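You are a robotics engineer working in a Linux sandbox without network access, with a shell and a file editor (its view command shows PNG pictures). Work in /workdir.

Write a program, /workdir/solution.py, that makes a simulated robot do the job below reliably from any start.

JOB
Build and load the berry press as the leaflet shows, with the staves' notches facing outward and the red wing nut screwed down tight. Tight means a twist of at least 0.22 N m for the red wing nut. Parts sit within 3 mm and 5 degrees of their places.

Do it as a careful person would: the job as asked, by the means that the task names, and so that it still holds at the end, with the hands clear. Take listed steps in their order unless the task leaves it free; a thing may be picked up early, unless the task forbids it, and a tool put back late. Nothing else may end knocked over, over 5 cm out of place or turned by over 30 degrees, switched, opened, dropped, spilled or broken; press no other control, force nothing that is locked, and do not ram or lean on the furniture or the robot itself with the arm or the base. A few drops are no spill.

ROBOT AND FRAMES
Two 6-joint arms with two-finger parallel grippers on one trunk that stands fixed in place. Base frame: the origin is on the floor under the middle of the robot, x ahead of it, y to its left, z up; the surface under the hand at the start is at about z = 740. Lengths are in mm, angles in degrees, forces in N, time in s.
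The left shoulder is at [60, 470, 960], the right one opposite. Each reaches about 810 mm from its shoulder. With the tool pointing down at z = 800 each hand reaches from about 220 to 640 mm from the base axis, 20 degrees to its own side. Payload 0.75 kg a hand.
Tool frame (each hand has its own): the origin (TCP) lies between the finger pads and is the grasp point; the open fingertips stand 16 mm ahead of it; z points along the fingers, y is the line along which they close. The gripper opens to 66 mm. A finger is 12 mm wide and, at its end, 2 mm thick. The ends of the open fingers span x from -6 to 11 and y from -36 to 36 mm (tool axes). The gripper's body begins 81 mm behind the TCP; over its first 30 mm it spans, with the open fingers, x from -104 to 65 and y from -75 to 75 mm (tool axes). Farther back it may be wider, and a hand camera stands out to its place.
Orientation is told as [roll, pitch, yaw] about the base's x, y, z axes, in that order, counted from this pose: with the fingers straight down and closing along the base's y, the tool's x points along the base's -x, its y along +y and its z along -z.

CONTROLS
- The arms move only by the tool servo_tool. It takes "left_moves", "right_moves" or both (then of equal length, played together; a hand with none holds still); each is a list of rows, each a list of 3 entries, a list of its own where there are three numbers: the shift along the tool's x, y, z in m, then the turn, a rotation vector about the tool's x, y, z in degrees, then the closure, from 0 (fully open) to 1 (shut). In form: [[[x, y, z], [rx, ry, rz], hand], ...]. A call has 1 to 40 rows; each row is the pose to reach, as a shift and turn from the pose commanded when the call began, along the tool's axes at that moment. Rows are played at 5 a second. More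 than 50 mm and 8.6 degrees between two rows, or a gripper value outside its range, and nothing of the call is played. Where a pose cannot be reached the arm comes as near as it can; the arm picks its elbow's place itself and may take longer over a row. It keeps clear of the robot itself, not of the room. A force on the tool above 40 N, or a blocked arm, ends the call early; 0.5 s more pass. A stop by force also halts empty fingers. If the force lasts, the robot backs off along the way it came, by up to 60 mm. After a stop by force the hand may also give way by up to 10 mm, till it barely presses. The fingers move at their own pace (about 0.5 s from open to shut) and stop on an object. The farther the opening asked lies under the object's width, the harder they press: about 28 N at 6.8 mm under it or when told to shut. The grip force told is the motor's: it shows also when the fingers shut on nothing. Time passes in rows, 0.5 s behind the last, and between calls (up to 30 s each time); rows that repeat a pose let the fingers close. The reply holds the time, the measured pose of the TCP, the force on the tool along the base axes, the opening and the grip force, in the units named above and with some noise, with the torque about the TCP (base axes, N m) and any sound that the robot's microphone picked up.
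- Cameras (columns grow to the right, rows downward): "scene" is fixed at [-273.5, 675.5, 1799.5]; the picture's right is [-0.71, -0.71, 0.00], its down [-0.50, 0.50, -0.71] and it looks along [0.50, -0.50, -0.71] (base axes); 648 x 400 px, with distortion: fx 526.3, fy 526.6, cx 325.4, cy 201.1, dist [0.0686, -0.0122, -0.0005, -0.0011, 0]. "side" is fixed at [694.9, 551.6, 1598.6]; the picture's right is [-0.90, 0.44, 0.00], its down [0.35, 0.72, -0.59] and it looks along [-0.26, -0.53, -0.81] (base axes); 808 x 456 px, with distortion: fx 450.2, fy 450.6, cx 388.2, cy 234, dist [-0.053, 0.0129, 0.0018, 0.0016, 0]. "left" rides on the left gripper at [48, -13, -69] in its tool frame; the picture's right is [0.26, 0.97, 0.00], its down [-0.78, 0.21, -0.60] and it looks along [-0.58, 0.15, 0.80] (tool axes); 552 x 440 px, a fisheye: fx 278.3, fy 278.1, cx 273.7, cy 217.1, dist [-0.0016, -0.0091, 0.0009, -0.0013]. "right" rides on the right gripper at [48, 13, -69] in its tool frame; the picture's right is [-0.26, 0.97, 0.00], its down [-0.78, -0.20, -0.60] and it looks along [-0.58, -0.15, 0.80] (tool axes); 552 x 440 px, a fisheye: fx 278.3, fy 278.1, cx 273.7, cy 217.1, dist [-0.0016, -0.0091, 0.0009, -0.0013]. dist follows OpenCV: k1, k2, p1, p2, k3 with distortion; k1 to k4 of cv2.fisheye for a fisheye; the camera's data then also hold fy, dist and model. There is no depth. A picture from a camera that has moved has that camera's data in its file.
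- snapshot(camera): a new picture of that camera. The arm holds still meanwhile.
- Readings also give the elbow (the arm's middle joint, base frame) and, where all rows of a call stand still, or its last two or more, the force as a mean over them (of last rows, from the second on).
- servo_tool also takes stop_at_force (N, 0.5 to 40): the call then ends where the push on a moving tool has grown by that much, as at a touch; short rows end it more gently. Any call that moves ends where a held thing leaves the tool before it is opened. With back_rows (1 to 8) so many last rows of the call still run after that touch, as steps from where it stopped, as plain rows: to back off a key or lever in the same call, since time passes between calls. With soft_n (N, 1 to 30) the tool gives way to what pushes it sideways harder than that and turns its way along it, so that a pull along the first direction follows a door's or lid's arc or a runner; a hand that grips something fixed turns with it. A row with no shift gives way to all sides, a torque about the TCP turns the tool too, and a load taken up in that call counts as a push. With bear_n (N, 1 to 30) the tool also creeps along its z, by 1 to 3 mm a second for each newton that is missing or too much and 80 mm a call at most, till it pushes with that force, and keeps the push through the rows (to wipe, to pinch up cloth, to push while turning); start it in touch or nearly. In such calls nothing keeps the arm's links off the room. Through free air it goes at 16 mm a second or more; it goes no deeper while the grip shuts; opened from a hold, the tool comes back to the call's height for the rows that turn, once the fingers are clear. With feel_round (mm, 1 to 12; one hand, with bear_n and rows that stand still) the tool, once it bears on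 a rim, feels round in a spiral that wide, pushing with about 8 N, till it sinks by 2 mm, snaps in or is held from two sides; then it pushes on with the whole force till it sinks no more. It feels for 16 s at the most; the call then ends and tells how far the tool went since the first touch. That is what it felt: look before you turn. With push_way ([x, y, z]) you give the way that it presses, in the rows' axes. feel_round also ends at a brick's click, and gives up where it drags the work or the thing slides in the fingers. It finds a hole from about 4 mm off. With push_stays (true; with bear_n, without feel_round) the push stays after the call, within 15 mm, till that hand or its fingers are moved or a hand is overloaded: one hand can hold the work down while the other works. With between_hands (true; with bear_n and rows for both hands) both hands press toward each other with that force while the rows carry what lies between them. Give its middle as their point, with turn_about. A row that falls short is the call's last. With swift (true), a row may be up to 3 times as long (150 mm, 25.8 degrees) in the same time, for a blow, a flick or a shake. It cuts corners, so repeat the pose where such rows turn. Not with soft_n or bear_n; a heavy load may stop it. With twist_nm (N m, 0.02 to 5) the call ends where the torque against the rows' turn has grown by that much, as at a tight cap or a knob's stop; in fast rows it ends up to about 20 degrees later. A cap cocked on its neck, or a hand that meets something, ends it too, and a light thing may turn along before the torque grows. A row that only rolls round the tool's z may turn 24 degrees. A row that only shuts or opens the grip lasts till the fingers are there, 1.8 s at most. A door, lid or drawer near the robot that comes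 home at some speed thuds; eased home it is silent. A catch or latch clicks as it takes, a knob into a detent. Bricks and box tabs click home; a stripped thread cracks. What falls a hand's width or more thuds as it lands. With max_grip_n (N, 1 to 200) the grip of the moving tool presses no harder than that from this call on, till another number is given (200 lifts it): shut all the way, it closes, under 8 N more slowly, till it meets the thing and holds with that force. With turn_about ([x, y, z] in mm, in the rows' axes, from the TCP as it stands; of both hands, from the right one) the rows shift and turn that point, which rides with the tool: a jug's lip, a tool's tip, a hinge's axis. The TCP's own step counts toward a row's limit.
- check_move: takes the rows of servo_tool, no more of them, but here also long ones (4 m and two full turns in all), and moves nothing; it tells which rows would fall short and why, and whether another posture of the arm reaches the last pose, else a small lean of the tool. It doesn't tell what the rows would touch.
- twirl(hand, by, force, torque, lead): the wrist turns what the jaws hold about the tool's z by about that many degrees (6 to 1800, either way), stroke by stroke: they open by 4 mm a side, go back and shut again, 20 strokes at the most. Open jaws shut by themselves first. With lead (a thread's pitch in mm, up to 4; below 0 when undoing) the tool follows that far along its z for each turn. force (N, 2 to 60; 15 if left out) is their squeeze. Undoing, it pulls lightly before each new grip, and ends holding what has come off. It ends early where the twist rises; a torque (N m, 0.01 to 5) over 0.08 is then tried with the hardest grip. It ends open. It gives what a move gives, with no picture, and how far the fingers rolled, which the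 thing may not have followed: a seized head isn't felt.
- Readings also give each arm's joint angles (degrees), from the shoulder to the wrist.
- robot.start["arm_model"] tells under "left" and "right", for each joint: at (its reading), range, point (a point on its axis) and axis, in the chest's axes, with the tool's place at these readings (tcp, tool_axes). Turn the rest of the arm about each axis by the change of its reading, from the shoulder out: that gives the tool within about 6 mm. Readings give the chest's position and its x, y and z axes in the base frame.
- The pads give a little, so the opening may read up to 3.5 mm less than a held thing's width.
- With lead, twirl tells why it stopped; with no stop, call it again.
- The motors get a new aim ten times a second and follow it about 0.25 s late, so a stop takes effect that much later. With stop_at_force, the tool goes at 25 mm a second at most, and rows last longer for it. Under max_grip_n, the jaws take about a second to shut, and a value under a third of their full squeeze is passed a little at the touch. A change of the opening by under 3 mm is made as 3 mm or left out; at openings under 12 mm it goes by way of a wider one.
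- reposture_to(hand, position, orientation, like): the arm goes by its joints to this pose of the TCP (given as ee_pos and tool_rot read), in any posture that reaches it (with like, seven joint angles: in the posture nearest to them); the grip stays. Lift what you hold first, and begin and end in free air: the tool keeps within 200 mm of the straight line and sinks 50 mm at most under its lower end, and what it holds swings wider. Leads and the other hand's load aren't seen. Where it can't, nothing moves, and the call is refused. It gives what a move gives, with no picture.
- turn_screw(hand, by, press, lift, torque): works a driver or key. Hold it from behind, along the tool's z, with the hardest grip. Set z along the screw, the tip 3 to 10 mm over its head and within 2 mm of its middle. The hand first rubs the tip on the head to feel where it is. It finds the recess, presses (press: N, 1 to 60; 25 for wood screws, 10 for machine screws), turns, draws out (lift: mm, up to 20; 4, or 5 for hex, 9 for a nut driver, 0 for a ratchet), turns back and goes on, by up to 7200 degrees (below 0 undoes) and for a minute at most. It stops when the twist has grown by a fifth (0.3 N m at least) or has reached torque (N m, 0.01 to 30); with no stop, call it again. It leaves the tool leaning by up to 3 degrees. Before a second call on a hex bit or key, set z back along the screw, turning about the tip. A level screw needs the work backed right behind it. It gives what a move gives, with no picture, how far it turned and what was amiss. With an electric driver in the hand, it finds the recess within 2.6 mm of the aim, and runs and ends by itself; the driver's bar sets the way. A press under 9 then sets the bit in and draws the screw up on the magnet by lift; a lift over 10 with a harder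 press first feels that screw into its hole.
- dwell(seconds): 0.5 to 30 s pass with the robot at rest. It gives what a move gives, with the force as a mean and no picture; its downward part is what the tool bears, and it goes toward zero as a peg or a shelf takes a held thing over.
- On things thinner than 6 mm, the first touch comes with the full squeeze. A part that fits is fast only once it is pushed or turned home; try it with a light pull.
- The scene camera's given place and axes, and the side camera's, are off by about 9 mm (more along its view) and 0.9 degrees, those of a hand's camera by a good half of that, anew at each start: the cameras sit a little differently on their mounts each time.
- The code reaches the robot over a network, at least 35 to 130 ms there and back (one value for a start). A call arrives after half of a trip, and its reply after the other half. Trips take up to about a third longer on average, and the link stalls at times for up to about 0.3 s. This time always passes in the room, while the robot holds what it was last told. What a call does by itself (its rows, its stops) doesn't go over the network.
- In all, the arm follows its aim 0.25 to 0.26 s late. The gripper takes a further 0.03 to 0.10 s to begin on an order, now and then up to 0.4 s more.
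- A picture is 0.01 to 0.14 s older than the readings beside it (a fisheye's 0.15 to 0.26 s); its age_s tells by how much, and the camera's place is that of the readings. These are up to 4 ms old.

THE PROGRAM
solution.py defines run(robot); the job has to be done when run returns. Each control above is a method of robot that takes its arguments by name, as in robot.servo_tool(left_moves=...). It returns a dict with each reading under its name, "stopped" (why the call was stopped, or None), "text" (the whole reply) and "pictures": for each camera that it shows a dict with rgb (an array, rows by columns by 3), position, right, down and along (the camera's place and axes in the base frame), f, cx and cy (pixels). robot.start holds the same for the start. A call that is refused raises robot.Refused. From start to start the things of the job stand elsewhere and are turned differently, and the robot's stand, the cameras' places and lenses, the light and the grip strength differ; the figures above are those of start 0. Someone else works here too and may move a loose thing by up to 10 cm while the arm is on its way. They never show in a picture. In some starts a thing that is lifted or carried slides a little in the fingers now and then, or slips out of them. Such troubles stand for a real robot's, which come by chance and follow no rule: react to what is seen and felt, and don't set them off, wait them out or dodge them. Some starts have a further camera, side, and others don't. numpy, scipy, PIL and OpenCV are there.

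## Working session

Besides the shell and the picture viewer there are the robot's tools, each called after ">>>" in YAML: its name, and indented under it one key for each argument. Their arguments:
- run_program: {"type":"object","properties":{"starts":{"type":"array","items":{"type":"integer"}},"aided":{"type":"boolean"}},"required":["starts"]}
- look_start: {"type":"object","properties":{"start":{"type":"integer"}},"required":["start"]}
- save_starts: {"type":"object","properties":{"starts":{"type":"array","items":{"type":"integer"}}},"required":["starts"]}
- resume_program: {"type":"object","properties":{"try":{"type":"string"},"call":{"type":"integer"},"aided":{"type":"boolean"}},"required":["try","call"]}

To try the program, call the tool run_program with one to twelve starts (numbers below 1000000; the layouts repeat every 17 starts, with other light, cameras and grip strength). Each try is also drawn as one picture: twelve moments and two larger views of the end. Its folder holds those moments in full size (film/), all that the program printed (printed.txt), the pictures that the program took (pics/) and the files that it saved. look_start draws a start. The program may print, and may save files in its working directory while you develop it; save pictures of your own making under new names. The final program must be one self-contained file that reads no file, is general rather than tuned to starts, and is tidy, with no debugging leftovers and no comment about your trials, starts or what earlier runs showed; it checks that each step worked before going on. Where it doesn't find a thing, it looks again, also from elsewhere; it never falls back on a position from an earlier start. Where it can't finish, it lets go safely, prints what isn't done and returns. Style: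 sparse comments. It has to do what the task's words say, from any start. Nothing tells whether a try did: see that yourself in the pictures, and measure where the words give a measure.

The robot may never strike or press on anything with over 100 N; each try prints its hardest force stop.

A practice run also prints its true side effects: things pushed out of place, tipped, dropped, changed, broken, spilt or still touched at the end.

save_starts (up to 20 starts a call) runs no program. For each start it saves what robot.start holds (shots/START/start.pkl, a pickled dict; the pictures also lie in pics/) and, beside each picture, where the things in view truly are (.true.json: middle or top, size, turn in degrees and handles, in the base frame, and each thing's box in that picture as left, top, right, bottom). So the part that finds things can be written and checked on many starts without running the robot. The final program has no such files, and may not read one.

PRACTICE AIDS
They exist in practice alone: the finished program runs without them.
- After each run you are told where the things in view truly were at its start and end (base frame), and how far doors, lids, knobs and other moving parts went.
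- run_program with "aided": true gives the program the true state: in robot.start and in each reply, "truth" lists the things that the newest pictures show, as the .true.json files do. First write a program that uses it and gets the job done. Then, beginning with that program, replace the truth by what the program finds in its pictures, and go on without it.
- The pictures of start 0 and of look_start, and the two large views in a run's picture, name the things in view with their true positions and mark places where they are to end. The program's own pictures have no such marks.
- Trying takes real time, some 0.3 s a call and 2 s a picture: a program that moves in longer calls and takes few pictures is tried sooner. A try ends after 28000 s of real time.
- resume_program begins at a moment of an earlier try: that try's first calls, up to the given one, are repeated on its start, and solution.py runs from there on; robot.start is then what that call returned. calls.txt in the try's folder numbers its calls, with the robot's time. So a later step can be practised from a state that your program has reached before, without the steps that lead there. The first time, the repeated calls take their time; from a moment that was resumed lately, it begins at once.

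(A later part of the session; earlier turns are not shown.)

```bash
cd /workdir && cat src/30_view.py src/32_colours.py src/35_fit.py src/37_find.py src/38_calib.py
```

```text
# ---------------------------------------------------------------- pictures

class Lens:
    def __init__(self, pic):
        self.f = np.array([pic['f'], pic.get('fy', pic['f'])])
        self.c = np.array([pic['cx'], pic['cy']])
        self.k = np.asarray(pic.get('dist', np.zeros(5)), float)
        self.fisheye = pic.get('model') == 'fisheye'
        self.size = np.array(pic['rgb'].shape[1::-1])

    def project(self, Q):
        k = self.k
        r = np.hypot(Q[..., 0], Q[..., 1]) + 1e-9
        if self.fisheye:
            a = np.minimum(np.arctan2(r, Q[..., 2]), 1.5)
            m = a * (1 + a ** 2 * (k[0] + a ** 2 * (k[1] + a ** 2 * (k[2] + a ** 2 * k[3]))))
        else:
            a = np.minimum(r / np.maximum(Q[..., 2], 1e-3), 1.5)
            m = a * (1 + a ** 2 * (k[0] + a ** 2 * k[1]))
        return Q[..., :2] * (m / r)[..., None] * self.f + self.c

    def rays(self, uv):
        K = np.array([[self.f[0], 0, self.c[0]], [0, self.f[1], self.c[1]], [0, 0, 1]])
        undistort = cv2.fisheye.undistortPoints if self.fisheye else cv2.undistortPoints
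        xy = undistort(np.asarray(uv, float).reshape(-1, 1, 2), K, self.k).reshape(-1, 2)
        return unit(np.c_[xy, np.ones(len(xy))])

    def inside(self, uv, margin=3):
        ok = (uv > margin).all(-1) & (uv < self.size - 1 - margin).all(-1)
        return ok & (np.linalg.norm((uv - self.c) / self.f, axis=-1) < 1.0) if self.fisheye else ok


def camera_pose(pic):
    T = np.eye(4)
    T[:3, :3] = Rotation.from_matrix(np.array([pic['right'], pic['down'], pic['along']]).T).as_matrix()
    T[:3, 3] = pic['position']
    return T


def sample(image, uv):
    uv = np.asarray(uv, np.float32)
    flat = uv.reshape(-1, 2)
    rows = -(-len(flat) // 1024)
    grid = np.resize(flat, (max(rows, 1), 1024, 2)) if len(flat) else np.zeros((1, 1024, 2), np.float32)
    out = cv2.remap(image, grid, None, cv2.INTER_LINEAR, borderMode=cv2.BORDER_REPLICATE)
    return out.reshape(-1, *image.shape[2:])[:len(flat)].reshape(*uv.shape[:-1], *image.shape[2:])


def above(x, level, soft):
    return np.clip((x - level) / (2 * soft) + 0.5, 0, 1)


def between(x, low, high, soft):
    return above(x, low, soft) - above(x, high, soft)


# Tones are logarithms, counted from the table's colour.
COLOURS = {
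    'green': lambda light, red, blue: above(-red, 0.22, 0.08),
    'dark': lambda light, red, blue: above(-light, 0.5, 0.25),
    'steel': lambda light, red, blue: 0.5 + 0 * light,
    'oak': lambda light, red, blue: above(red, 0.16, 0.05) * above(-blue, 0.1, 0.06),
    'glossy oak': lambda light, red, blue: between(red, 0.13, 0.6, 0.07),
    'tan': lambda light, red, blue: above(red, 0.05, 0.08) * (1 - above(red + blue, 0.42, 0.08)),
    'walnut': lambda light, red, blue: between(red, 0.19, 0.55, 0.05) * between(blue, -0.3, 0.08, 0.05),
    'red': lambda light, red, blue: above(red - blue, 0.4, 0.1) * above(red, 0.55, 0.1),
    'berry': lambda light, red, blue: above(red, 0.08, 0.06) * above(blue - 0.4 * red, 0.03, 0.05),
    'beech': lambda light, red, blue: above(red - blue + 0.17 * np.minimum(light, 0), 0.08, 0.11) * above(-red, -0.21, 0.04),
    'grey': lambda light, red, blue: above(blue - red, 0.11, 0.05) * between(red, -0.2, 0.08, 0.04),
    'table': lambda light, red, blue: between(red, -0.08, 0.1, 0.02) * between(blue, -0.18, 0.11, 0.02) * above(light, -0.9, 0.1),
    'paper': lambda light, red, blue: above(blue - red, 0.16, 0.04) * above(light, -0.5, 0.1),
}


class View:
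    """A picture, with its camera's mount on the tool and the tool's estimated pose."""

    def __init__(self, pic, tool, mount, white=np.zeros(3), own=()):
        self.pic, self.lens = pic, Lens(pic)
        self.tool, self.mount, self.own = tool, mount, list(own)
        logs = np.log(cv2.GaussianBlur(pic['rgb'].astype(np.float32), (0, 0), 0.6) + 10) - np.float32(white)
        r, g, b = np.moveaxis(logs, 2, 0)
        self.tones = np.dstack([(r + g + b) / 3, r - g, b - g])
        self.masks = {}

    @property
    def camera(self):
        return self.tool @ self.mount

    def project(self, P):
        return self.lens.project(apply(inv(self.camera), P))

    def on_level(self, uv, z):
        D = self.lens.rays(uv) @ self.camera[:3, :3].T
        eye = self.camera[:3, 3]
        return eye + D * ((z - eye[2]) / np.minimum(D[:, 2], -1e-3))[:, None]

    def mask(self, colour):
        if colour not in self.masks:
            self.masks[colour] = COLOURS[colour](*np.moveaxis(self.tones, 2, 0)).astype(np.float32)
        return self.masks[colour]

    def clear(self):
        """1 where the picture shows neither the lens's rim nor the hand."""
        if 'clear' not in self.masks:
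            mask = self.lens.inside(np.dstack(np.meshgrid(*map(np.arange, self.lens.size))), 0).astype(np.float32)
            for shape, T, _ in solids(self, []):
                for corners in shape.cover.corners:
                    P = (corners + (corners[:, None] - corners) * np.linspace(0, 1, 6)[:, None, None, None]).reshape(-1, 3)
                    cv2.fillConvexPoly(mask, cv2.convexHull(self.project(apply(T, P)).astype(np.int32)), 0)
            self.masks['clear'] = mask
        return self.masks['clear']


class Body:
    """Shapes whose common pose a fit may change by about sigma, along and about the axes of a pivot."""

    def __init__(self, parts, T, sigma=0.0, held=False, pivot=None, seen=1.0):
        self.parts = [(parts, np.eye(4))] if isinstance(parts, Shape) else parts
        self.held, self.seen, self.prior = held, seen, T
        self.pivot = pivot if pivot is not None else np.eye(4) if held else pose(*T[:3, 3], yaw_of(T))
        self.sigma = np.maximum(np.broadcast_to(sigma, 6), 1e-3)
        self.d = np.zeros(6)
        self.score, self.count, self.spread = 0.0, 0, self.sigma

    @property
    def T(self):
        return self.pivot @ motion(self.d) @ inv(self.pivot) @ self.prior

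    def placed(self, view):
        return view.tool @ self.T if self.held else self.T


def solids(view, bodies):
    return [(shape, body.placed(view) @ at, body.seen) for body in bodies + view.own for shape, at in body.parts]


def covered(eye, P, things):
    hidden = np.zeros(len(P), bool)
    for shape, T, seen in things:
        M = inv(T)
        hidden[~hidden] = (shape if seen else shape.cover).hides(apply(M, eye), apply(M, P[~hidden]))
    return hidden


class Trace:
    """The edge points of one shape that a view shows, and the steps in the picture near them."""

    def __init__(self, view, shape, T, things, cropped=True):
        eye = view.camera[:3, 3]
        E = shape.outline(apply(inv(T), eye))
        E[:, :9] = np.c_[apply(T, E[:, :3]), E[:, 3:6] @ T[:3, :3].T, E[:, 6:9] @ T[:3, :3].T]
        E = E[view.lens.inside(view.project(E[:, :3]))] if cropped else E[np.abs(E[:, 6:9]).sum(1) > 0]
        E = E[~covered(eye, E[:, :3], things)]
        self.colour, self.P, self.uv = shape.colour, E[:, :3], view.project(E[:, :3])
        along = view.project(self.P + 0.1 * E[:, 3:6]) - self.uv
        self.normal = unit(along) @ [[0, 1], [-1, 0]]
        self.normal[((view.project(self.P + 0.1 * E[:, 6:9]) - self.uv) * self.normal).sum(1) < 0] *= -1
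        self.weight = E[:, 9] * np.minimum(1, np.linalg.norm(along, axis=1) / 0.07)
        self.rim = np.abs(E[:, 6:9]).sum(1) > 0
        if self.rim.any():
            beyond = eye + 1500 * view.lens.rays((self.uv + 2.5 * self.normal)[self.rim]) @ view.camera[:3, :3].T
            self.rim[self.rim] = ~covered(eye, beyond, [t for t in things if t[0].colour == shape.colour])

    def search(self, view, reach):
        s = np.arange(-reach - 4, reach + 5.0)
        line = self.uv[:, None] + s[:, None] * self.normal[:, None]
        side = (self.normal @ [[0, 1], [-1, 0]])[:, None] * 1.2
        tones = sum(sample(view.tones, line + k * side) for k in (-1, 0, 1)) / 3
        step = np.linalg.norm((tones[:, 2:] - tones[:, :-2]) * [1.0, 1.5, 1.5], axis=2)
        a, b, c = step[:, 2:-4], step[:, 3:-3], step[:, 4:-2]
        self.place = s[4:-4] + np.clip(0.5 * (a - c) / np.minimum(a - 2 * b + c, -1e-6), -0.5, 0.5)
        self.strength = np.where((b >= a) & (b > c) & (b > 0.025), b ** 2 / (b ** 2 + 0.07 ** 2), 0)
        m = sample(view.mask(self.colour), line)
        inner, outer = (m[:, 1:-7] + m[:, 2:-6]) / 2, (m[:, 6:-2] + m[:, 7:-1]) / 2
        self.strength *= np.where(self.rim[:, None], (0.02 + inner) * (1 - 0.9 * outer), 0.4 * (0.05 + inner * outer))
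        self.strength *= view.lens.inside(line[:, 4:-4], 2)

    def pull(self, view, X, width):
        """How far off the nearby steps lie, how well they match, and how that changes with each point."""
        now = view.project(X)
        miss = self.place - ((now - self.uv) * self.normal).sum(1)[:, None]
        like = self.strength * np.exp(-0.5 * (miss / width) ** 2)
        total = like.sum(1)
        grad = np.stack([((view.project(X + 0.1 * e) - now) * self.normal).sum(1) for e in np.eye(3)], 1) / 0.1
        return (like * miss).sum(1) / (total + 1e-9), total, grad


def fit(view, bodies, tool_sigma=0.0, reach=10, finest=0.8):
    """Moves the bodies and the view's tool pose till the bodies' edges lie on the picture's."""
    hand = Body([], view.tool, tool_sigma, pivot=pose(*view.tool[:3, 3]))
    watched = [b for b in bodies if b.seen]
    free = [hand] + [b for b in watched if b.sigma.max() > 0.01]
    stiffness = np.concatenate([b.sigma ** -2.0 for b in free])
    width = reach / 2
    while True:
        things, traces = solids(view, bodies), []
        for b in watched:
            for shape, at in b.parts:
                trace = Trace(view, shape, b.placed(view) @ at, things)
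                trace.search(view, int(2.5 * width) + 1)
                traces.append((b, trace, apply(inv(b.placed(view)), trace.P)))
        for w in np.maximum(width * np.array([1, 1, 0.8, 0.65, 0.55]), finest):
            H, g = np.diag(stiffness), -stiffness * np.concatenate([b.d for b in free])
            for b in watched:
                b.count = b.matched = 1e-9
            for b, trace, P in traces:
                X = apply(b.placed(view), P)
                miss, total, grad = trace.pull(view, X, w)
                weight = trace.weight * np.where(trace.rim, 1, min(1, (1.5 / w) ** 2))
                trust = weight * total / (total + 0.08)
                b.count, b.matched = b.count + weight.sum(), b.matched + trust.sum()
                trust *= b.seen * np.minimum(1, 0.25 + total) / (4 * min(w, 2.5) ** 2)
                J = np.zeros((len(X), len(g)))
                for i, f in enumerate(free):
                    if f is b or (f is hand and not b.held):
                        G = view.tool @ f.pivot if f.held else f.pivot
                        arm = np.radians(np.cross(X - apply(G, f.d[:3]), grad))
                        J[:, 6 * i:6 * i + 6] = np.c_[grad @ G[:3, :3], arm @ G[:3, :3]] * (1 if f is b else -1)
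                H += J.T @ (J * trust[:, None])
                g += J.T @ (trust * miss)
            for b, step in zip(free, np.linalg.solve(H, g).reshape(-1, 6)):
                b.d = b.d + step
            view.tool = hand.T
        if width <= finest:
            break
        width = max(width * 0.5, finest)
    for b in watched:
        b.score = b.matched / (b.count + 1)
    for b, spread in zip(free, np.sqrt(np.diag(np.linalg.inv(H))).reshape(-1, 6)):
        b.spread = spread
    view.spread, view.knowledge = hand.spread, np.linalg.inv(np.linalg.inv(H)[:6, :6]) - np.diag(stiffness[:6])


def hunt(view, parts, starts, reach):
    """For each start pose, the nearby level shift at which the outline best fences in the parts' colour."""
    colour = parts[0][0].colour
    blur = max(1.0, reach / 12)
    mask = cv2.GaussianBlur(view.mask(colour), (0, 0), blur)
    clear = view.clear()
    grid = np.stack(np.meshgrid(*[np.linspace(-reach, reach, 13)] * 2), -1).reshape(-1, 1, 2)
    found = []
    for T in starts:
        things = [(shape, T @ at, 1) for shape, at in parts]
        traces = [Trace(view, shape, at, things, False) for shape, at, _ in things]
        uv, normal = (np.vstack([getattr(t, name)[t.rim] for t in traces]) for name in ('uv', 'normal'))
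        if len(uv) < 8:
            continue
        every = len(uv) // 120 + 1
        uv, normal = uv[::every] + grid, normal[::every] * 1.8 * blur
        match = ((sample(mask, uv - normal) - sample(mask, uv + normal)) * sample(clear, uv)).mean(1)
        middle = apply(T, parts[0][0].ball()[0])
        moved = view.on_level(view.project(middle) + grid[match.argmax()], middle[2])[0]
        found.append((match.max(), shifted(T, moved - middle)))
    return sorted(found, key=lambda f: -f[0])


def swing(view, body, steps):
    """Starts a body at that one of a grid of motions at which its outline best fences in its colour."""
    shape, frame = body.parts[0][0], view.tool @ body.pivot if body.held else body.pivot
    trace = Trace(view, shape, body.placed(view), solids(view, [body]))
    if trace.rim.sum() < 8:
        return
    every = np.flatnonzero(trace.rim)[::trace.rim.sum() // 150 + 1]
    P, normal, weight = apply(inv(frame), trace.P[every]), trace.normal[every], trace.weight[every]
    mask, D = cv2.GaussianBlur(view.mask(shape.colour), (0, 0), 1.5), np.array(list(product(*steps)), float)
    turns = Rotation.from_rotvec(D[:, 3:], degrees=True).as_matrix()
    uv = view.project(apply(frame, P @ turns.transpose(0, 2, 1) + D[:, None, :3]))
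    match = (sample(mask, uv - 2.5 * normal) - sample(mask, uv + 2.5 * normal)) @ weight / weight.sum()
    body.d = D[np.argmax(match - 0.01 * np.linalg.norm(D / body.sigma, axis=1))]


def span(reach, step):
    return np.arange(-reach, reach + step / 2, step)


def blobs(view, colour, level, least):
    """Where the patches of a colour lie at that level, and their areas in square millimetres."""
    mask = cv2.morphologyEx((view.mask(colour) * view.clear() > 0.5).astype(np.uint8), cv2.MORPH_OPEN, np.ones((3, 3)))
    _, _, stats, middles = cv2.connectedComponentsWithStats(mask)
    found = []
    for pixels, uv in zip(stats[1:, cv2.CC_STAT_AREA], middles[1:]):
        p = view.on_level(uv, level)[0]
        scale = norm(p - view.camera[:3, 3]) / view.lens.f[0]
        if pixels * scale ** 2 > least and pixels > 40 and 120 < p[0] < 800 and abs(p[1]) < 750:
            found.append((p, pixels * scale ** 2, scale))
    return found


def merit(view, body):
    """How well a fitted body matches: its edges, the colour they fence in, and how much of it is in view."""
    things, eye = solids(view, [body]), view.camera[:3, 3]
    steps, shown = [[0]], []
    for shape, T, _ in things[:len(body.parts)]:
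        trace, mask = Trace(view, shape, T, things), view.mask(shape.colour)
        steps.append((sample(mask, trace.uv - 3 * trace.normal) - sample(mask, trace.uv + 3 * trace.normal))[trace.rim])
        uv = view.project(apply(T, shape.skin(6)))
        shown.append((sample(view.clear(), uv) * view.lens.inside(uv)).mean())
    return body.score * np.concatenate(steps).mean() * np.mean(shown)


def spot(view, kind, near=None, within=0.0):
    """Bodies of a kind that the view shows upright on their level, the best first."""
    tool, found = view.tool, []
    for p, area, scale in blobs(view, kind.shape.colour, kind.level + kind.middle[2], 0.35 * kind.radius ** 2):
        if area > 12 * kind.radius ** 2 or scale > 2.0 or (near is not None and norm((p - near)[:2]) > within):
            continue
        starts = [pose(p[0], p[1], kind.level, yaw) for yaw in range(0, kind.period, 15)]
        tried = []
        for match, T in hunt(view, kind.parts, starts, min(0.8 * kind.radius, 50) / scale):
            if match < 0.12 or len(tried) == 3:
                break
            if all(abs(wrap(yaw_of(T) - yaw_of(S), kind.period)) > 35 for S in tried):
                tried.append(T)
                T = hunt(view, kind.parts, [T @ pose(yaw=a) for a in (-6, 0, 6)], 12)[0][1]
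                body = Body(kind.parts, T, (8, 8, 0, 0, 0, 10))
                fit(view, [body], (0, 0, 3, 0.3, 0.3, 0), reach=int(3 + 6 / scale))
                body.merit = merit(view, body)
                view.tool = tool
                found.append(body)
    return sorted(found, key=lambda b: -b.merit)


def floor_plan(views):
    """How near the table's front edge lies, and points of the table where the leaflet or a wall stands."""
    P = np.stack(np.meshgrid(np.arange(120, 900, 6.0), np.arange(-800, 800, 6.0), TABLE), -1)[:, :, 0]
    wood, paper = np.zeros((2, *P.shape[:2]))
    for view in views:
        uv = view.project(P)
        sees = sample(view.clear(), uv) * view.lens.inside(uv) * (np.linalg.norm(P - view.camera[:3, 3], axis=2) < 750)
        wood += sees * sample(view.mask('table'), uv)
        paper += sees * sample(view.mask('paper'), uv)
    bare = cv2.morphologyEx((wood > 0.7).astype(np.uint8), cv2.MORPH_OPEN, np.ones((5, 5)))
    front = np.median(P[0, bare.argmax(1), 0][np.abs(P[:, 0, 1]) < 250]) + 20
    _, labels, stats, _ = cv2.connectedComponentsWithStats(((paper > np.maximum(wood, 0.7)) & (P[..., 0] > 560)).astype(np.uint8))
    walls = ((labels > 0) & (stats[labels, cv2.CC_STAT_AREA] > 300)).astype(np.uint8)
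    return front, P[cv2.morphologyEx(walls, cv2.MORPH_CLOSE, np.ones((9, 9))) > 0]


def sight_base(view, tool_sigma):
    """The best match of the base in a view, as (merit, pose), or None; the view's tool pose is left as it was."""
    tool, best = view.tool, None
    for p, _, scale in blobs(view, 'green', TABLE + FLOOR, 7000):
        found = hunt(view, PRESS[:1], [pose(p[0], p[1], TABLE, yaw) for yaw in range(0, 120, 12)], 40 / scale)
        found = found and hunt(view, PRESS[:1], [found[0][1] @ pose(yaw=yaw) for yaw in range(-12, 13, 4)], 12 / scale)
        for yaw in (0, 120, 240) if found and found[0][0] > 0.1 else ():
            body = Body(PRESS, found[0][1] @ pose(yaw=yaw), (12, 12, 0, 0, 0, 3))
            fit(view, [body], tool_sigma, reach=16)
            view.tool = tool
            if body.score > 0.55 and (best is None or body.score > best[1].score):
                best = (found[0][0] * body.score, body)
    return best and (best[0], best[1].T)


def calibrate(views):
    """The base's pose and both arms' joint offsets that agree with the survey's pictures."""
    loose = (10, 10, 10, 2.5, 2.5, 2.5)
    sightings = [(view, *found) for view in views for found in [sight_base(view, loose)] if found]
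    if not sightings:
        return None, None

    def backing(T):
        return [(view, merit, S) for view, merit, S in sightings
                if norm(S[:3, 3] - T[:3, 3]) < 120 and abs(wrap(yaw_of(S) - yaw_of(T))) < 17]
    sightings = max((backing(T) for _, _, T in sightings), key=lambda group: sum(merit for _, merit, _ in group))
    seen = []
    for view, _, T in sightings:
        fit(view, [Body(PRESS, T)], loose, reach=12)
        scatter = np.linalg.inv(view.knowledge) + np.diag([2, 2, 2, 0.4, 0.4, 0.4]) ** 2
        seen.append((view, inv(T) @ view.tool, np.linalg.cholesky(np.linalg.inv(scatter)).T))

    def unpack(x):
        return pose(x[0], x[1], TABLE, x[2]), dict(zip(SHOULDER, x[3:].reshape(2, 6)))

    def misses(x):
        base, offsets = unpack(x)
        return np.concatenate([weight @ change(forward(view.side, view.q + offsets[view.side]), base @ tool)
                               for view, tool, weight in seen] + [x[3:] / 2])
    T = sightings[0][2]
    return unpack(least_squares(misses, np.r_[T[:2, 3], yaw_of(T), np.zeros(12)], loss='soft_l1', f_scale=2).x)
```

```bash
cd /workdir && cat src/45_plan.py src/50_bench.py
```

```text
# ---------------------------------------------------------------- planning

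class Grasp:
    """The tool's pose on a part, with the fingertip pads at a point of it."""

    def __init__(self, point, yaw, tilt, width, slack=12.0, cost=0.0, pad=(4, 0, 8)):
        self.T = pose(*point, yaw) @ turn(EY * tilt) @ DOWN @ pose(*np.negative(pad))
        self.width, self.opening, self.cost = width, min(width + slack, OPEN), cost


TILTS = (0, 12, -12, 24, -24, 35, -35, 45, -45)
GRASPS = {
    STAVE: [Grasp((0, -2.7, 88.5), yaw, tilt, 8.6, 7) for yaw in (0, 180) for tilt in TILTS]
    + [Grasp((0, y, z), yaw, tilt, 29, 7, 1.0) for y, z in ((-2, 88), (0, 83)) for yaw in (90, 270) for tilt in TILTS],
    BAG: [Grasp((x, -0.5, 44), yaw, tilt, 36.5 - x * x / 200, 9, abs(x) / 12)
          for x in (0, 19, -19, 24, -24) for yaw in (0, 180) for tilt in TILTS],
    HOOP: [Grasp(polar(a, r, 11.5), a + yaw, tilt, width, 8, cost) for yaw in (90, 270) for tilt in TILTS[:5]
           for a, r, width, cost in [(0, 79.2, 24.5, 0)] + [(a, 70, 6, 1) for a in (36, 72, 108, 144)]],
    BOARD: [Grasp((0, 1.5, 31), yaw, tilt, 15.5, 9) for yaw in range(0, 360, 30) for tilt in TILTS],
    BLOCK: [Grasp((0, 0, 26), 0, tilt, 56) for tilt in TILTS]
    + [Grasp((0, y, 26), 90, tilt, 24, 9, abs(y) / 20) for y in (0, 14, -14) for tilt in TILTS],
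    PLATE: [Grasp((0, 0, 16), 0, tilt, 31.6, 16) for tilt in TILTS],
    NUT: [Grasp((0, 0, 15), 0, tilt, 33.2, 16, pad=(0, 0, 8)) for tilt in TILTS],
}
BACK = 45.0


class Thing:
    def __init__(self, kind, T):
        self.kind, self.T, self.seat = kind, T, None

    def points(self):
        return apply(self.T, self.kind.shape.skin(1.5))


class Relief:
    """The heights of all that stands on the table, widened by several margins."""

    CELL, CORNER, SIZE = 1.5, np.array([60.0, -900.0]), (600, 1200)
    MARGINS = (1.5, 3, 4.5, 7.5, 12, 18)

    def __init__(self, points):
        heights = np.full(self.SIZE, TABLE - 20, np.float32)
        np.maximum.at(heights, self.cells(points), points[:, 2])
        discs = [cv2.getStructuringElement(cv2.MORPH_ELLIPSE, (int(2 * m / self.CELL) + 1,) * 2) for m in self.MARGINS]
        self.levels = [cv2.dilate(heights, disc) + m / 2 for m, disc in zip(self.MARGINS, discs)]

    def cells(self, P):
        return tuple(np.clip((P[:, :2] - self.CORNER) / self.CELL, 0, np.subtract(self.SIZE, 1)).astype(int).T)

    def room(self, P):
        """The widest margin that all the points keep."""
        cells, room = self.cells(P), 0.0
        for margin, level in zip(self.MARGINS, self.levels):
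            if (P[:, 2] <= level[cells]).any():
                break
            room = margin
        return room


def forearm(side, q):
    """Points along the underside of the forearm."""
    T = pose(*SHOULDER[side], q[0]) @ turn(EY * q[1]) @ pose(*UPPER) @ turn(EY * q[2])
    return apply(T, [(20, y, z) for y in (-20, 0, 20) for z in range(100, 320, 20)]) - 15 * EZ


def reachable(side, T):
    w = wrist(side, T)
    if norm(w) > REACH or norm(w[:2]) < 170 or w[0] < 70:
        return False
    q = joints(side, T)
    return abs(q[3]) < 80 and 15 < q[4] < 120 and abs(q[5]) < 166


def lean_to_reach(side, T, point):
    """The pose, tipped toward the shoulder about a point of the tool as far as the arm's length needs."""
    pivot, axis = pose(*apply(T, point)), unit(np.cross(wrist(side, T), EZ))
    for angle in np.arange(0, 40, 0.5):
        leaned = pivot @ turn(axis * angle) @ inv(pivot) @ T
        if norm(wrist(side, leaned)) <= REACH:
            break
    return leaned


def rate(side, T, opening, relief, rise):
    """What it costs to have the fingers open at a pose, come there from behind and rise from there; inf if it can't be."""
    lean = lean_of(T @ DOWN)
    if lean > 50 or norm(wrist(side, shifted(T, rise * EZ))) > REACH or not reachable(side, T):
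        return np.inf
    P, q = apply(T, hand_cloud(side, opening)), joints(side, T)
    if P[:, 2].min() < TABLE + 2 or P[:len(HANDS[side].skin(7)), 2].min() < TABLE + 12 or relief.room(forearm(side, q)) < 18:
        return np.inf
    room = relief.room(P)
    for back in (15, 30, BACK) if room and lean > 1 else ():
        room = min(room, relief.room(P - back * T[:3, 2]))
    if not room:
        return np.inf
    return 9 / room + (lean / 30) ** 2 + max(0, norm(wrist(side, T)) - 570) / 20 + (q[5] / 200) ** 2 + max(0, 30 - q[4]) / 10


def station(side, kind, T, grasp, relief, rise, period=None):
    """The best way to hold a part at a pose, among those that its symmetry allows: cost and the part's pose."""
    poses = [T @ pose(yaw=a) for a in range(0, 360, period or kind.period)]
    return min(((rate(side, P @ grasp.T, grasp.opening, relief, rise), P) for P in poses), key=lambda option: option[0])


def route(side, start, goal, cloud, point, relief):
    """Joint angles from one tool pose up, over all that is in the way and down to another."""
    def raised(T, level):
        for _ in range(3):
            T = lean_to_reach(side, shifted(T, EZ * max(0, level - apply(T, cloud)[:, 2].min())), point)
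        return T

    def column(T, level):
        low = apply(T, cloud)[:, 2].min()
        return [T] + [raised(T, z) for z in np.arange(level, low, -12)[::-1]]

    def across(stops, level):
        Q = [joints(side, T) for T in stops]
        Q = np.vstack([np.linspace(a, b, int(np.abs((b - a) * [3, 3, 3, 1, 1, 0.5]).max() / 6) + 2) for a, b in zip(Q, Q[1:])])
        return [raised(forward(side, q), level) for q in Q]

    for near in (None, 340):
        for level in (800, 830, 860, 885, 910, 940, 975, 1000):
            up, down = column(start, level), column(goal, level)[::-1]
            stops = [up[-1], down[0]]
            if near:
                pulled = [shifted(T, unit(wrist(side, T) * [1, 1, 0]) * min(0, near - norm(wrist(side, T)[:2]))) for T in stops]
                stops[1:1] = pulled
            over = across(stops, level)
            if all(relief.room(np.vstack([apply(T, cloud), forearm(side, joints(side, T))])) >= 12 for T in over):
                return [joints(side, T) for T in up + over + down]
    log('NO FREE ROUTE')  #D
    return [joints(side, T) for T in up + over + down]


# ---------------------------------------------------------------- the bench

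class Seat:
    """A place on the press: its pose on the base, the depth to which it holds a part, the side it is approached from,
    whether it guides the part, and the height from which the part slides home by itself."""

    def __init__(self, kind, at, depth, aside=(0, 0, 0), guides=False, fall=0.0):
        self.kind, self.at, self.depth, self.aside = kind, at, depth, np.array(aside, float)
        self.guides, self.fall = guides, fall


LOAD = FLOOR + 62
SEATS = {
    BAG: [Seat(BAG, pose(yaw=a) @ pose(y=29.5, z=FLOOR), 17.5, (0, 12, 0)) for a in (0, 180)],
    STAVE: [Seat(STAVE, pose(yaw=a) @ pose(y=62.7, z=FLOOR), 17.5, (0, 8, 0), True) for a in range(0, 360, 36)],
    HOOP: [Seat(HOOP, pose(z=FLOOR + 77.6), 18, guides=True, fall=7)],
    BOARD: [Seat(BOARD, pose(yaw=a) @ pose(y=27.2, z=LOAD), 33, (0, 12, 0)) for a in (0, 180)],
    BLOCK: [Seat(BLOCK, pose(yaw=a) @ pose(x=24, z=LOAD + 13.7), 27, (10, 0, 0)) for a in (0, 180)],
    PLATE: [Seat(PLATE, pose(z=LOAD + 49.7), SPINDLE_TOP - LOAD - 49.7, guides=True)],
    NUT: [Seat(NUT, pose(z=SPINDLE_TOP - 3), 3, guides=True)],
}
SWEEPS = ([(-5, 250, -5), (25, 250, -5), (55, 270, -5), (55, 470, 8), (25, 470, 8), (-5, 470, 8)],
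          [(-20, 380, 0), (10, 360, 0), (40, 360, 0), (70, 400, 0), (40, 520, 15), (10, 520, 15), (10, 210, -15), (40, 210, -15)])
ARM_DOUBT = (4, 4, 3, 0.6, 0.6, 0.6)


class Unfinished(Exception):
    pass


class Bench:
    """What is known of the table, and the ways to look at it and to move over it."""

    def __init__(self, robot):
        self.arms = {side: Arm(robot, side) for side in SHOULDER}
        self.base = self.front = self.busy = None
        self.things, self.fixtures, self.walls = [], [], np.zeros((0, 3))

    def of(self, kind):
        return [thing for thing in self.things if thing.kind is kind]

    def relief(self, *without):
        press = apply(self.base, np.vstack([BASE.skin(1.5), SPINDLE.skin(1.5), SPOUT.skin(1.5)]))
        loose = [thing.points() for thing in self.things + self.fixtures if thing not in without]
        return Relief(np.vstack([press, self.walls + 330 * EZ] + loose))

    @staticmethod
    def outlook(side, angle, radius, tilt, z=1030):
        angle *= -np.sign(SHOULDER[side][1])
        return pose(*(SHOULDER[side] + polar(angle, radius))[:2], z, angle) @ turn(EY * -tilt) @ DOWN

    def cloud(self, arm):
        """Points of the hand and its load in the tool's frame, and the lowest of them."""
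        if arm.held:
            shape = arm.held.kind.shape
            return np.vstack([hand_cloud(arm.side, round(arm.width)), apply(arm.grip, shape.skin(4))]), arm.grip[:3, 3]
        return hand_cloud(arm.side, round(arm.width)), np.array([4.0, 0, 16])

    def travel(self, arm, goal):
        if self.busy not in (None, arm):
            self.park(self.busy)
        self.busy = arm
        if not arm.synced and not arm.held:
            arm.sync()
        path = route(arm.side, arm.tool, goal, *self.cloud(arm), self.relief(arm.held))
        arm.sag = SAG
        arm.follow(path, CARRY if arm.held else FAST)
        drift, arm.offset = arm.offset - arm.bias, arm.bias
        log('arrived', change(goal, forward(arm.side, arm.q + arm.offset + drift)))  #D

    def park(self, arm):
        self.busy = None
        goal = self.outlook(arm.side, -10, 260, 0, 1060)
        if self.base is None:
            arm.follow([joints(arm.side, goal)], FAST, 0)
        else:
            self.travel(arm, goal)
        self.busy = None

    def sweep(self, arm, outlooks):
        shots = []
        for place in outlooks:
            goal = self.outlook(arm.side, *place)
            if self.base is None:
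                arm.follow([joints(arm.side, goal)], FAST)
            else:
                self.travel(arm, goal)
            shots.append((arm.picture(), arm.q))
        self.park(arm)
        return shots

    def survey(self):
        """Looks the table over, tunes cameras and arms on the base, and notes where the parts are."""
        for arm in self.arms.values():
            arm.sync()
            self.park(arm)
        shots = {arm: [] for arm in self.arms.values()}
        for outlooks in SWEEPS:
            for arm in shots:
                shots[arm] += self.sweep(arm, outlooks)
                arm.tune_camera(shots[arm])
            base, offsets = calibrate([arm.view(*shot) for arm in shots for shot in shots[arm]])
            if base is None:
                continue
            self.base, self.things, self.fixtures = base, [], []
            for arm in shots:
                arm.offset = arm.bias = offsets[arm.side]
            views = [arm.view(*shot) for arm in shots for shot in shots[arm]]
            self.front, self.walls = floor_plan(views)
            log('base', offset(base), offsets, 'front', self.front)  #D
            if min([self.gather(views, kind) for kind in (HOOP, STAVE, BAG, NUT, PLATE, BLOCK, BOARD)]) > 0.3:
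                break
        if self.base is None:
            raise Unfinished('the press base was not found')

    def vacant(self, kind, T):
        """Whether a part could lie there, going by the others."""
        p = apply(T, kind.middle)
        near = [t for t in self.things if np.linalg.norm((t.points() - p)[:, :2], axis=1).min() < 8]
        return not near and norm((p - self.base[:3, 3])[:2]) > 80 and p[0] > self.front - 50

    def gather(self, views, kind):
        """Adds the missing parts of a kind that the views show; returns the least merit among them."""
        merits = [1.0]
        for group, fixture in ((STAVE_ROWS, RACK), (BAG_PAIR, TRAY)):
            if group.shape is kind.shape and not self.of(kind):
                best = max((body for view in views for body in spot(view, group)), key=lambda b: b.merit, default=None)
                if best and best.merit > 0.2:
                    facing = best.T @ pose(yaw=180 * (best.T[0, 1] > 0))
                    self.things += [Thing(kind, facing @ at) for _, at in group.parts]
                    self.fixtures.append(Thing(fixture, best.T))
                    merits.append(best.merit)
                    log('group', group.name, offset(best.T), best.merit)  #D
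        if len(self.of(kind)) < len(SEATS[kind]):
            for body in sorted((body for view in views for body in spot(view, kind)), key=lambda b: -b.merit):
                if len(self.of(kind)) < len(SEATS[kind]) and body.merit > 0.2 and self.vacant(kind, body.T):
                    self.things.append(Thing(kind, body.T))
                    merits.append(body.merit)
                    log('found', kind.name, offset(body.T), body.merit)  #D
        return min(merits) * (len(self.of(kind)) == len(SEATS[kind]))

    @staticmethod
    def feel_grip(arm, view):
        """Measures how the part sits in the fingers."""
        hoop = arm.held.kind is HOOP
        body = Body(arm.held.kind.parts, arm.grip, (2.5, 0.7, 2.5, 4 if hoop else 1.5, 5, 2.5), held=True, pivot=pose(4, 0, 8))
        swing(view, body, [span(6, 2), [0], span(6, 2), span(8 if hoop else 2, 2), span(12, 1.5), [0]])
        fit(view, [body], reach=6)
        log('grip %.2f' % body.score, body.d)  #D
        arm.grip = body.T
        return Body(body.parts, body.T, held=True)

    def look(self, arm, doubts=None, press=False, reach=14, view=None):
        """Fits the held part, the press and the doubted things to a picture; returns the view and the bodies."""
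        view, doubts = view or arm.view(), doubts or {}
        view.masks['oak'] = view.mask('tan' if press or arm.held else 'glossy oak')
        bodies = {'press': Body(PRESS, self.base, seen=press)}
        for thing in self.things:
            if thing is arm.held:
                bodies[thing] = self.feel_grip(arm, view)
            elif norm(thing.T[:3, 3] - view.camera[:3, 3]) < 330 or thing in doubts:
                middle = pose(*apply(thing.T, thing.kind.middle), yaw_of(thing.T))
                bodies[thing] = Body(thing.kind.parts, thing.T, doubts.get(thing, 0), pivot=middle, seen=thing in doubts)
        fit(view, list(bodies.values()), ARM_DOUBT, reach)
        show(view, bodies)  #D
        return view, bodies
```

```bash
cd /workdir && cat src/55_planner.py src/60_hands.py src/70_job.py
```

```text
# ---------------------------------------------------------------- choosing moves

LIFT = 20.0


class Planner(Bench):
    def holds(self, kind, T, relief, rise, sides=SHOULDER, period=None):
        """Cost and pose for each arm and grasp that can hold a part there."""
        found = {(side, grasp): station(side, kind, T, grasp, relief, rise, period) for side in sides for grasp in GRASPS[kind]}
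        return {key: value for key, value in found.items() if value[0] < np.inf}

    def spots(self, kind, relief, order):
        """Free poses on the table, in the order of a cost of their places."""
        places = [np.array([x, y, TABLE]) for x in np.arange(self.front + kind.radius - 10, 640, 20) for y in range(-600, 601, 20)]
        cloud = kind.shape.skin(4) * [1, 1, 0]
        for p in sorted(places, key=order)[:500]:
            for yaw in range(0, kind.period, 45):
                if relief.room(apply(pose(*p, yaw), cloud)) >= 12:
                    yield pose(*p, yaw)

    def halts(self, kind, seat, relief):
        """Where a part may be put down to be taken up anew: the pose, and the seat if it is one."""
        if kind is STAVE:
            return [(self.base @ s.at, s) for s in SEATS[STAVE] if s is not seat and all(t.seat is not s for t in self.things)]
        return ((T, None) for T in self.spots(kind, relief, lambda p: max(norm((p - s)[:2]) for s in SHOULDER.values())))

    def plan(self, things, seat):
        """The next move toward filling a seat: thing, arm, grasp, the thing's pose, its goal and the seat there."""
        kind, picks, options = seat.kind, {}, []
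        for thing in things:
            picks[thing] = self.holds(kind, thing.T, self.relief(thing), LIFT)
        relief = self.relief(*things[:len(things) == 1], *[t for t in things if t.seat is seat])
        if kind is HOOP:
            relief = self.relief(*things, *self.of(STAVE))
        ends = self.holds(kind, self.base @ seat.at, relief, seat.depth + 5, period=15 if kind is NUT else None)
        if kind is NUT:
            ends = {key: (0, T) for key, (_, T) in ends.items() if key[1] is GRASPS[NUT][0]}

        def pair(thing, places, then, there):
            for key in picks[thing].keys() & places.keys():
                cost = picks[thing][key][0] + places[key][0] + key[1].cost + then
                options.append((cost, thing, self.arms[key[0]], key[1], picks[thing][key][1], places[key][1], there))
        for thing in things:
            pair(thing, ends, 0, seat)
        if ends and min([o[0] for o in options], default=99) > 11:
            thing = min(things, key=lambda t: min([cost for cost, _ in picks[t].values()], default=np.inf))
            first, last = (sorted(d, key=lambda key: d[key][0] + key[1].cost)[:14] for d in (picks[thing], ends))
            relief, enough = self.relief(thing), len(options) + 100
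            for T, there in self.halts(kind, seat, relief) if first else ():
                onward = min(station(side, kind, T, grasp, relief, LIFT)[0] + ends[side, grasp][0] + grasp.cost for side, grasp in last)
                if onward < np.inf:
                    places = {key: station(key[0], kind, T, key[1], relief, LIFT + 5) for key in first}
                    pair(thing, {key: place for key, place in places.items() if place[0] < np.inf}, onward + 3, there)
                if len(options) > enough:
                    break
        best = min(options, key=lambda o: o[0], default=[np.inf])
        log('plan', kind.name, SEATS[kind].index(seat), 'cost %.1f' % best[0], len(ends), [len(p) for p in picks.values()])  #D
        return best[1:] if best[0] < np.inf else None

    @staticmethod
    def awkwardness(p):
        """About how many extra moves the job takes with the base at this point."""
        left, right = (norm((p - SHOULDER[side])[:2]) for side in ('left', 'right'))
        ring = np.array([p + polar(a, 62) for a in range(0, 360, 18)])
        far = [np.linalg.norm((ring - SHOULDER[side])[:, :2], axis=1) > 564 for side in ('left', 'right')]
        if min(left, right) > 530 or (far[0] & far[1]).any():
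            return 100 + min(left, right) / 100
        return far[0].sum() * 0.6 + np.clip((right - 570) / 16, 0, 7)

    def better_place(self):
        """A pull on the base that pays, if any: the arm, the shift, and the parts that lie in the way."""
        here = self.base[:3, 3]
        movable = [t for t in self.things if t.kind not in (STAVE, BAG)]
        fixed = np.vstack([t.points()[::5] for t in self.things + self.fixtures if t not in movable] + [self.walls])
        trees = [cKDTree(P[:, :2]) for P in [fixed] + [t.points()[::5] for t in movable]]
        feet = np.vstack([BASE.skin(4), SPOUT.skin(4)]) @ self.base[:3, :3].T
        feet = feet[np.linalg.norm(feet[:, :2], axis=1) > 100][::4, :2]

        def room(p):
            return np.array([min(tree.query(feet + p[:2])[0].min(), tree.query(p[:2])[0] - 98) for tree in trees])
        needed, best = np.minimum(room(here) - 1, 12), (self.awkwardness(here), None, None, [])
        for side, aslant, length in product(SHOULDER, (0, 6, -6, 12, -12), range(20, 200, 10)):
            shift = polar(heading(SHOULDER[side] - here) + aslant, length)
            goal = here + shift
            cost = max(self.awkwardness(goal + polar(a, 7)) for a in (-45, 45)) + 1 + length / 120 + abs(aslant) / 24
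            if cost >= best[0] or goal[0] < min(self.front + 100, here[0]) or room(goal)[0] < 18:
                continue
            blocked = (room(goal) < 18) | (np.array([room(p) for p in np.linspace(here, goal, 10)]) < needed).any(0)
            cost += 2.5 * blocked.sum()
            if not blocked[0] and cost < best[0] and self.rim_grasp(side, shift) is not None:
                best = cost, side, shift, [t for t, b in zip(movable, blocked[1:]) if b]
        return best[1:]

    def clearing(self, thing, shift):
        """A move that takes a part out of the way of the base."""
        kind, relief = thing.kind, self.relief(thing)
        picks = self.holds(kind, thing.T, relief, LIFT)
        first = sorted(picks, key=lambda key: picks[key][0] + key[1].cost)[:10]
        track = np.linspace(self.base[:3, 3], self.base[:3, 3] + shift, 10)
        home = SHOULDER[min(SHOULDER, key=lambda side: norm(thing.T[:3, 3] - SHOULDER[side]))]

        def order(p):
            close = np.linalg.norm(track - p, axis=1).min() < 145 + kind.radius
            return norm(p - thing.T[:3, 3]) + 3 * max(0, abs(norm((p - home)[:2]) - 430) - 110) + 1e4 * close
        for T in self.spots(kind, relief, order):
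            for side, grasp in first:
                cost, goal = station(side, kind, T, grasp, relief, LIFT + 5)
                if cost < 3.5:
                    return thing, self.arms[side], grasp, picks[side, grasp][1], goal, None
        return None

    def rim_grasp(self, side, shift):
        """A tool pose on the base's rim from which an arm can draw it that way."""
        poses = [pose(*self.base[:3, 3], heading(shift)) @ Grasp((94.2, 0, 59.5), yaw, 0, 5).T for yaw in (90, 270)]
        return next((T for T in poses if reachable(side, T) and reachable(side, shifted(T, 1.3 * shift))), None)


# ---------------------------------------------------------------- handling

SQUEEZE = {BAG: 18}
GENTLE = (7, 3)


class Handler(Planner):
    rack_known = False

    def roomy(self, arm, T):
        return self.relief().room(apply(T, hand_cloud(arm.side, OPEN))) >= 7.5

    def pick(self, thing, arm, grasp, T):
        """Looks at a part from just behind the grasp and takes it; False if it isn't as expected."""
        thing.T, kind = T, thing.kind
        hover = T @ grasp.T @ pose(z=-BACK)
        opening = OPEN if self.roomy(arm, hover) else grasp.opening
        if abs(arm.width - opening) > 4:
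            arm.open(opening)
        self.travel(arm, hover)
        if not self.sight(arm, thing):
            return False
        if max(gap(T, thing.T)) > 12:
            return False
        goal = thing.T @ grasp.T
        near = goal @ pose(z=-28)
        arm.closure = 1 - grasp.opening / OPEN
        arm.follow(arm.line(goal @ pose(z=-38)) + arm.line(near, goal @ pose(z=-38)))
        arm.settle(near, within=1.2)
        arm.move(goal, GENTLE)
        arm.settle(goal, within=1.8)
        arm.close(SQUEEZE.get(kind, 200))
        log('gripped', arm.width, grasp.width, arm.squeeze, change(goal, arm.tool))  #D
        if not -4.5 < arm.width - grasp.width < 3.5:
            arm.open(grasp.opening)
            arm.move(arm.tool @ pose(z=-BACK))
            return False
        arm.held, arm.grip = thing, inv(grasp.T)
        rise = thing.seat.depth + 5 if thing.seat else LIFT
        thing.seat = None
        arm.move(shifted(arm.tool, rise * EZ), GENTLE, rest=0)
        return True

    def sight(self, arm, thing):
        """Measures a part's pose from near by; False if it isn't there."""
        kind = thing.kind
        mates = [t for t in self.of(kind) if norm(t.T[:3, 3] - thing.T[:3, 3]) < 110 and bool(t.seat) == bool(thing.seat)]
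        doubt = (1.5, 1.5, 1, 2, 2, 3) if thing.seat else (1.5, 1.5, 0, 1, 1, 2) if kind is STAVE else (6, 6, 0, 0, 0, 6)
        view, bodies = self.look(arm, {t: doubt for t in mates}, bool(thing.seat), 26)
        if kind is STAVE and not self.rack_known:
            self.rack_known = True
            self.flip_staves()
            flipped = self.look(arm, {t: doubt for t in mates}, False, 26, arm.view(view.pic))[1]
            log('rack', [round(sum(b[t].score for t in mates), 1) for b in (bodies, flipped)])  #D
            if sum(flipped[t].score - bodies[t].score for t in mates) > 0:
                return False
            self.flip_staves()
        good = merit(view, bodies[thing])
        log('sight', kind.name, 'score %.2f merit %.2f' % (bodies[thing].score, good), bodies[thing].d, change(arm.tool, view.tool))  #D
        arm.adopt(view)
        thing.T = bodies[thing].T
        return True

    def flip_staves(self):
        for thing in self.of(STAVE):
            thing.T = thing.T @ pose(yaw=180)

    def aim(self, arm, goal, seat, reach=6):
        """Looks at the held part and its seat; returns the tool pose that puts the one in the other."""
        doubts = {t: (0.7, 0.7, 0.5, 0.7, 0.7, 1) for t in self.things if t.seat and seat and seat.kind not in (BAG, STAVE)}
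        view, bodies = self.look(arm, doubts, bool(seat), reach)
        log('aim', 'press %.2f' % bodies['press'].score, change(arm.tool, view.tool), view.spread)  #D
        if seat:
            arm.adopt(view)
            arm.bias = 0.8 * arm.bias + 0.2 * arm.offset
        return goal @ inv(arm.grip)

    def align(self, arm, goal, seat, height):
        """Steadies the held part that high over its goal, by eye; returns the tool pose at the goal."""
        for _ in range(3):
            T = goal @ inv(arm.grip)
            arm.settle(lean_to_reach(arm.side, shifted(T, height * EZ), arm.grip[:3, 3]), arm.grip[:3, 3], 0.6 if seat else 3)
            if not seat:
                break
            T = self.aim(arm, goal, seat)
            d = arm.miss(shifted(T, height * EZ), arm.grip[:3, 3])
            log('gate', d)  #D
            if norm(d[:2]) < 1.0 and norm(d[3:]) < 2.2:
                break
        return T

    def present(self, arm, goal, seat):
        """Brings the held part to rest just over the mouth of its seat; returns the tool pose at the goal."""
        depth = seat.depth if seat else 2
        aside = (self.base @ seat.at)[:3, :3] @ seat.aside if seat else np.zeros(3)
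        T = goal @ inv(arm.grip)
        self.travel(arm, lean_to_reach(arm.side, shifted(T, aside + (depth + 16) * EZ), arm.grip[:3, 3]))
        T = self.aim(arm, goal, seat, 16)
        over, gate = (lean_to_reach(arm.side, shifted(T, (depth + h) * EZ), arm.grip[:3, 3]) for h in (14, 4))
        arm.follow(arm.line(over) + arm.line(gate, over), GENTLE)
        return self.align(arm, goal, seat, depth + 4)

    @staticmethod
    def sink(arm, T, height):
        """Lowers the held part straight down to that height over its goal; returns the height it has reached."""
        arm.move(shifted(arm.tool, (arm.miss(T, arm.grip[:3, 3])[2] + height) * EZ), CREEP, rest=1)
        log('sunk to', height, arm.miss(T, arm.grip[:3, 3]), arm.force)  #D
        return -arm.miss(T, arm.grip[:3, 3])[2]

    def lower(self, arm, goal, seat):
        """Takes the held part to its goal; False if it hangs on the way."""
        T, fall = self.present(arm, goal, seat), seat.fall if seat else 0
        if seat and self.sink(arm, T, seat.depth - 10) > seat.depth - 3:
            return False
        if seat and not seat.guides:
            if seat.depth > 20 and self.sink(arm, T, 5) > 12:
                return False
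            T = self.align(arm, goal, seat, 5)
        return any(self.sink(arm, T, fall - 2) < fall + limit for limit in (1.5, 4.5))

    def put(self, arm, grasp, goal, seat):
        thing = arm.held
        for _ in range(5):
            if self.lower(arm, goal, seat):
                break
            arm.sag = SAG
            arm.move(shifted(arm.tool, (arm.miss(goal @ inv(arm.grip), arm.grip[:3, 3])[2] + (seat.depth if seat else 0) + 10) * EZ), GENTLE)
        else:
            raise Unfinished('the ' + thing.kind.name + ' would not go down')
        thing.T, thing.seat = goal, seat
        self.release(arm, grasp.opening)
        if seat:
            self.inspect(arm, thing)

    def release(self, arm, opening):
        arm.ease()
        arm.open(opening)
        hover = arm.tool @ pose(z=-BACK)
        arm.move(hover, (10, 3), rest=0)
        if self.roomy(arm, hover):
            arm.open()

    def inspect(self, arm, thing):
        view, bodies = self.look(arm, {thing: (2, 2, 3, 3, 3, 3)}, True, 12)
        arm.adopt(view)
        middle = pose(*thing.kind.middle)
        d = change(thing.T @ middle, bodies[thing].T @ middle)
        thing.T = bodies[thing].T
        log('PLACED', thing.kind.name, 'score %.2f merit %.2f' % (bodies[thing].score, merit(view, bodies[thing])), d)  #D


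# ---------------------------------------------------------------- the job

PITCH = 3.0


class Builder(Handler):
    def draw_base(self):
        for _ in range(8):
            side, shift, hindrances = self.better_place()
            log('base at', offset(self.base), 'awkward', self.awkwardness(self.base[:3, 3]), 'shift', side, shift)  #D
            if shift is None:
                return
            if hindrances:
                self.carry(self.clearing(hindrances[0], shift), hindrances[0].kind)
                continue
            arm, T = self.arms[side], self.rim_grasp(side, shift)
            self.travel(arm, T @ pose(z=-60))
            if not self.check_base(arm):
                continue
            arm.open(15)
            arm.move(T @ pose(z=-24))
            arm.settle(T @ pose(z=-20), within=1)
            arm.move(T, CREEP)
            arm.close(200)
            log('rim', change(T, arm.tool))  #D
            self.drag(arm, shift)
            arm.open(15)
            arm.sag = SAG
            arm.move(arm.tool @ pose(z=-70))
            arm.open()
            self.place_base(arm)

    def drag(self, arm, shift):
        """Draws the base by its rim, keeping the fingers from climbing out."""
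        start, moved = arm.tool, np.zeros(3)
        aim = shifted(start, -10 * EZ)
        for _ in range(20):
            if norm(shift - moved) < 5 or arm.width < 2:
                break
            last, aim = aim, shifted(aim, (shift - moved) * min(1, 20 / norm(shift - moved)))
            arm.sag = SAG
            try:
                arm.follow(arm.line(aim, last), (3, 2), rest=0)
                aim = shifted(aim, np.clip(0.5 * (arm.force[2] - 1), -5, 5) * EZ)
            except Slipped:
                aim = shifted(start, change(start, arm.tool)[:3] * [1, 1, 0] - 8 * EZ)
            moved = change(start, arm.tool)[:3] * [1, 1, 0]
            log('drag', change(start, arm.tool), change(arm.tool, aim)[:3], arm.width, arm.force)  #D
        arm.sag = SAG
        arm.follow([joints(arm.side, shifted(start, moved))], CREEP)

    def place_base(self, arm):
        view = arm.view()
        found = sight_base(view, (1, 1, 3, 0.5, 0.5, 0.3))
        if found:
            body = Body(PRESS, found[1], (8, 8, 0, 0, 0, 3))
            fit(view, [body], (1, 1, 3, 0.5, 0.5, 0.3))
            show(view, {'press': body})  #D
            self.base = body.T
            arm.adopt(view)

    def check_base(self, arm):
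        view, bodies = self.look(arm, press=True, reach=20)
        arm.adopt(view)
        return bodies['press'].score > 0.5

    def screw(self, arm, grasp, goal, seat):
        nut = arm.held
        goal = goal @ pose(yaw=wrap(joints(arm.side, goal @ inv(arm.grip))[5] + 155, 360))
        T = self.present(arm, goal, seat)
        self.sink(arm, T, -4)
        self.look(arm, {}, True)
        for k in range(2):
            arm.roll(155, 12)
            log('started', arm.miss(T, np.zeros(3)), arm.force, arm.reply[arm.side + '_wrist_torque'])  #D
        self.look(arm, {}, True)
        nut.T, nut.seat = arm.tool @ arm.grip, seat
        for k in range(40):
            arm.ease()
            arm.open(48)
            arm.move(shifted(arm.tool, 26 * EZ), (10, 3), rest=0)
            arm.roll(-180, 23)
            nut.T = pose(*self.base[:2, 3], nut.T[2, 3], yaw_of(nut.T))
            view, bodies = self.look(arm, {nut: (0.5, 0.5, 3, 1, 1, 6)}, True, 12)
            arm.adopt(view)
            nut.T = bodies[nut].T
            log('nut %.2f' % bodies[nut].score, offset(inv(self.base) @ nut.T), bodies[nut].d)  #D
            goal = min((pose(*self.base[:2, 3], nut.T[2, 3], yaw_of(nut.T) + a) @ grasp.T for a in (0, 180)), key=lambda T: gap(T, arm.tool)[1])
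            arm.move(goal, GENTLE)
            arm.settle(goal, within=2)
            arm.close(200)
            start, tight = arm.tool, False
            try:
                arm.roll(180, 8 if nut.T[2, 3] < 927 else 20, twist_nm=0.3)
            except Slipped:
                tight = True
            turned = wrap(yaw_of(start) - yaw_of(arm.tool) - 150) + 150
            log('stroke', turned, arm.width, change(start, arm.tool)[:3], arm.force, arm.reply[arm.side + '_wrist_torque'])  #D
            nut.T = shifted(nut.T @ pose(yaw=-turned), -PITCH * turned / 360 * EZ)
            if tight:
                break
        self.release(arm, 48)
        self.inspect(arm, nut)

    def carry(self, move, kind):
        if not move:
            raise Unfinished('no way was found to move the ' + kind.name)
        thing, arm, grasp, T, goal, seat = move
        log('move', arm.side, GRASPS[kind].index(grasp), 'lean %.0f' % lean_of(T @ grasp.T @ DOWN), T[:3, 3], goal[:3, 3], bool(seat))  #D
        if self.pick(thing, arm, grasp, T):
            (self.screw if seat and kind is NUT else self.put)(arm, grasp, goal, seat)

    def fill(self, seat, done):
        for _ in range(8):
            if any(t.seat is seat for t in self.things):
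                return
            self.carry(self.plan([t for t in self.of(seat.kind) if t.seat not in done], seat), seat.kind)
        raise Unfinished('the ' + seat.kind.name + ' would not go into its place')

    def build(self):
        for step in (self.survey, self.draw_base):
            if step.__name__ in self.__dict__.setdefault('passed', []): continue  #D
            step()
            self.passed.append(step.__name__); mark(self, step.__name__)  #D
        for kind, seats in SEATS.items():
            seats = sorted(seats, key=lambda s: -norm((self.base @ s.at)[:3, 3] - SHOULDER['left']))
            for k, seat in enumerate(seats):
                self.fill(seat, seats[:k])
                mark(self, kind.name + str(k))  #D


def run(robot):
    builder = Builder(robot)
    builder = revive(builder)  #D
    try:
        builder.build()
    except Unfinished as reason:
        print('Not finished:', reason)
```

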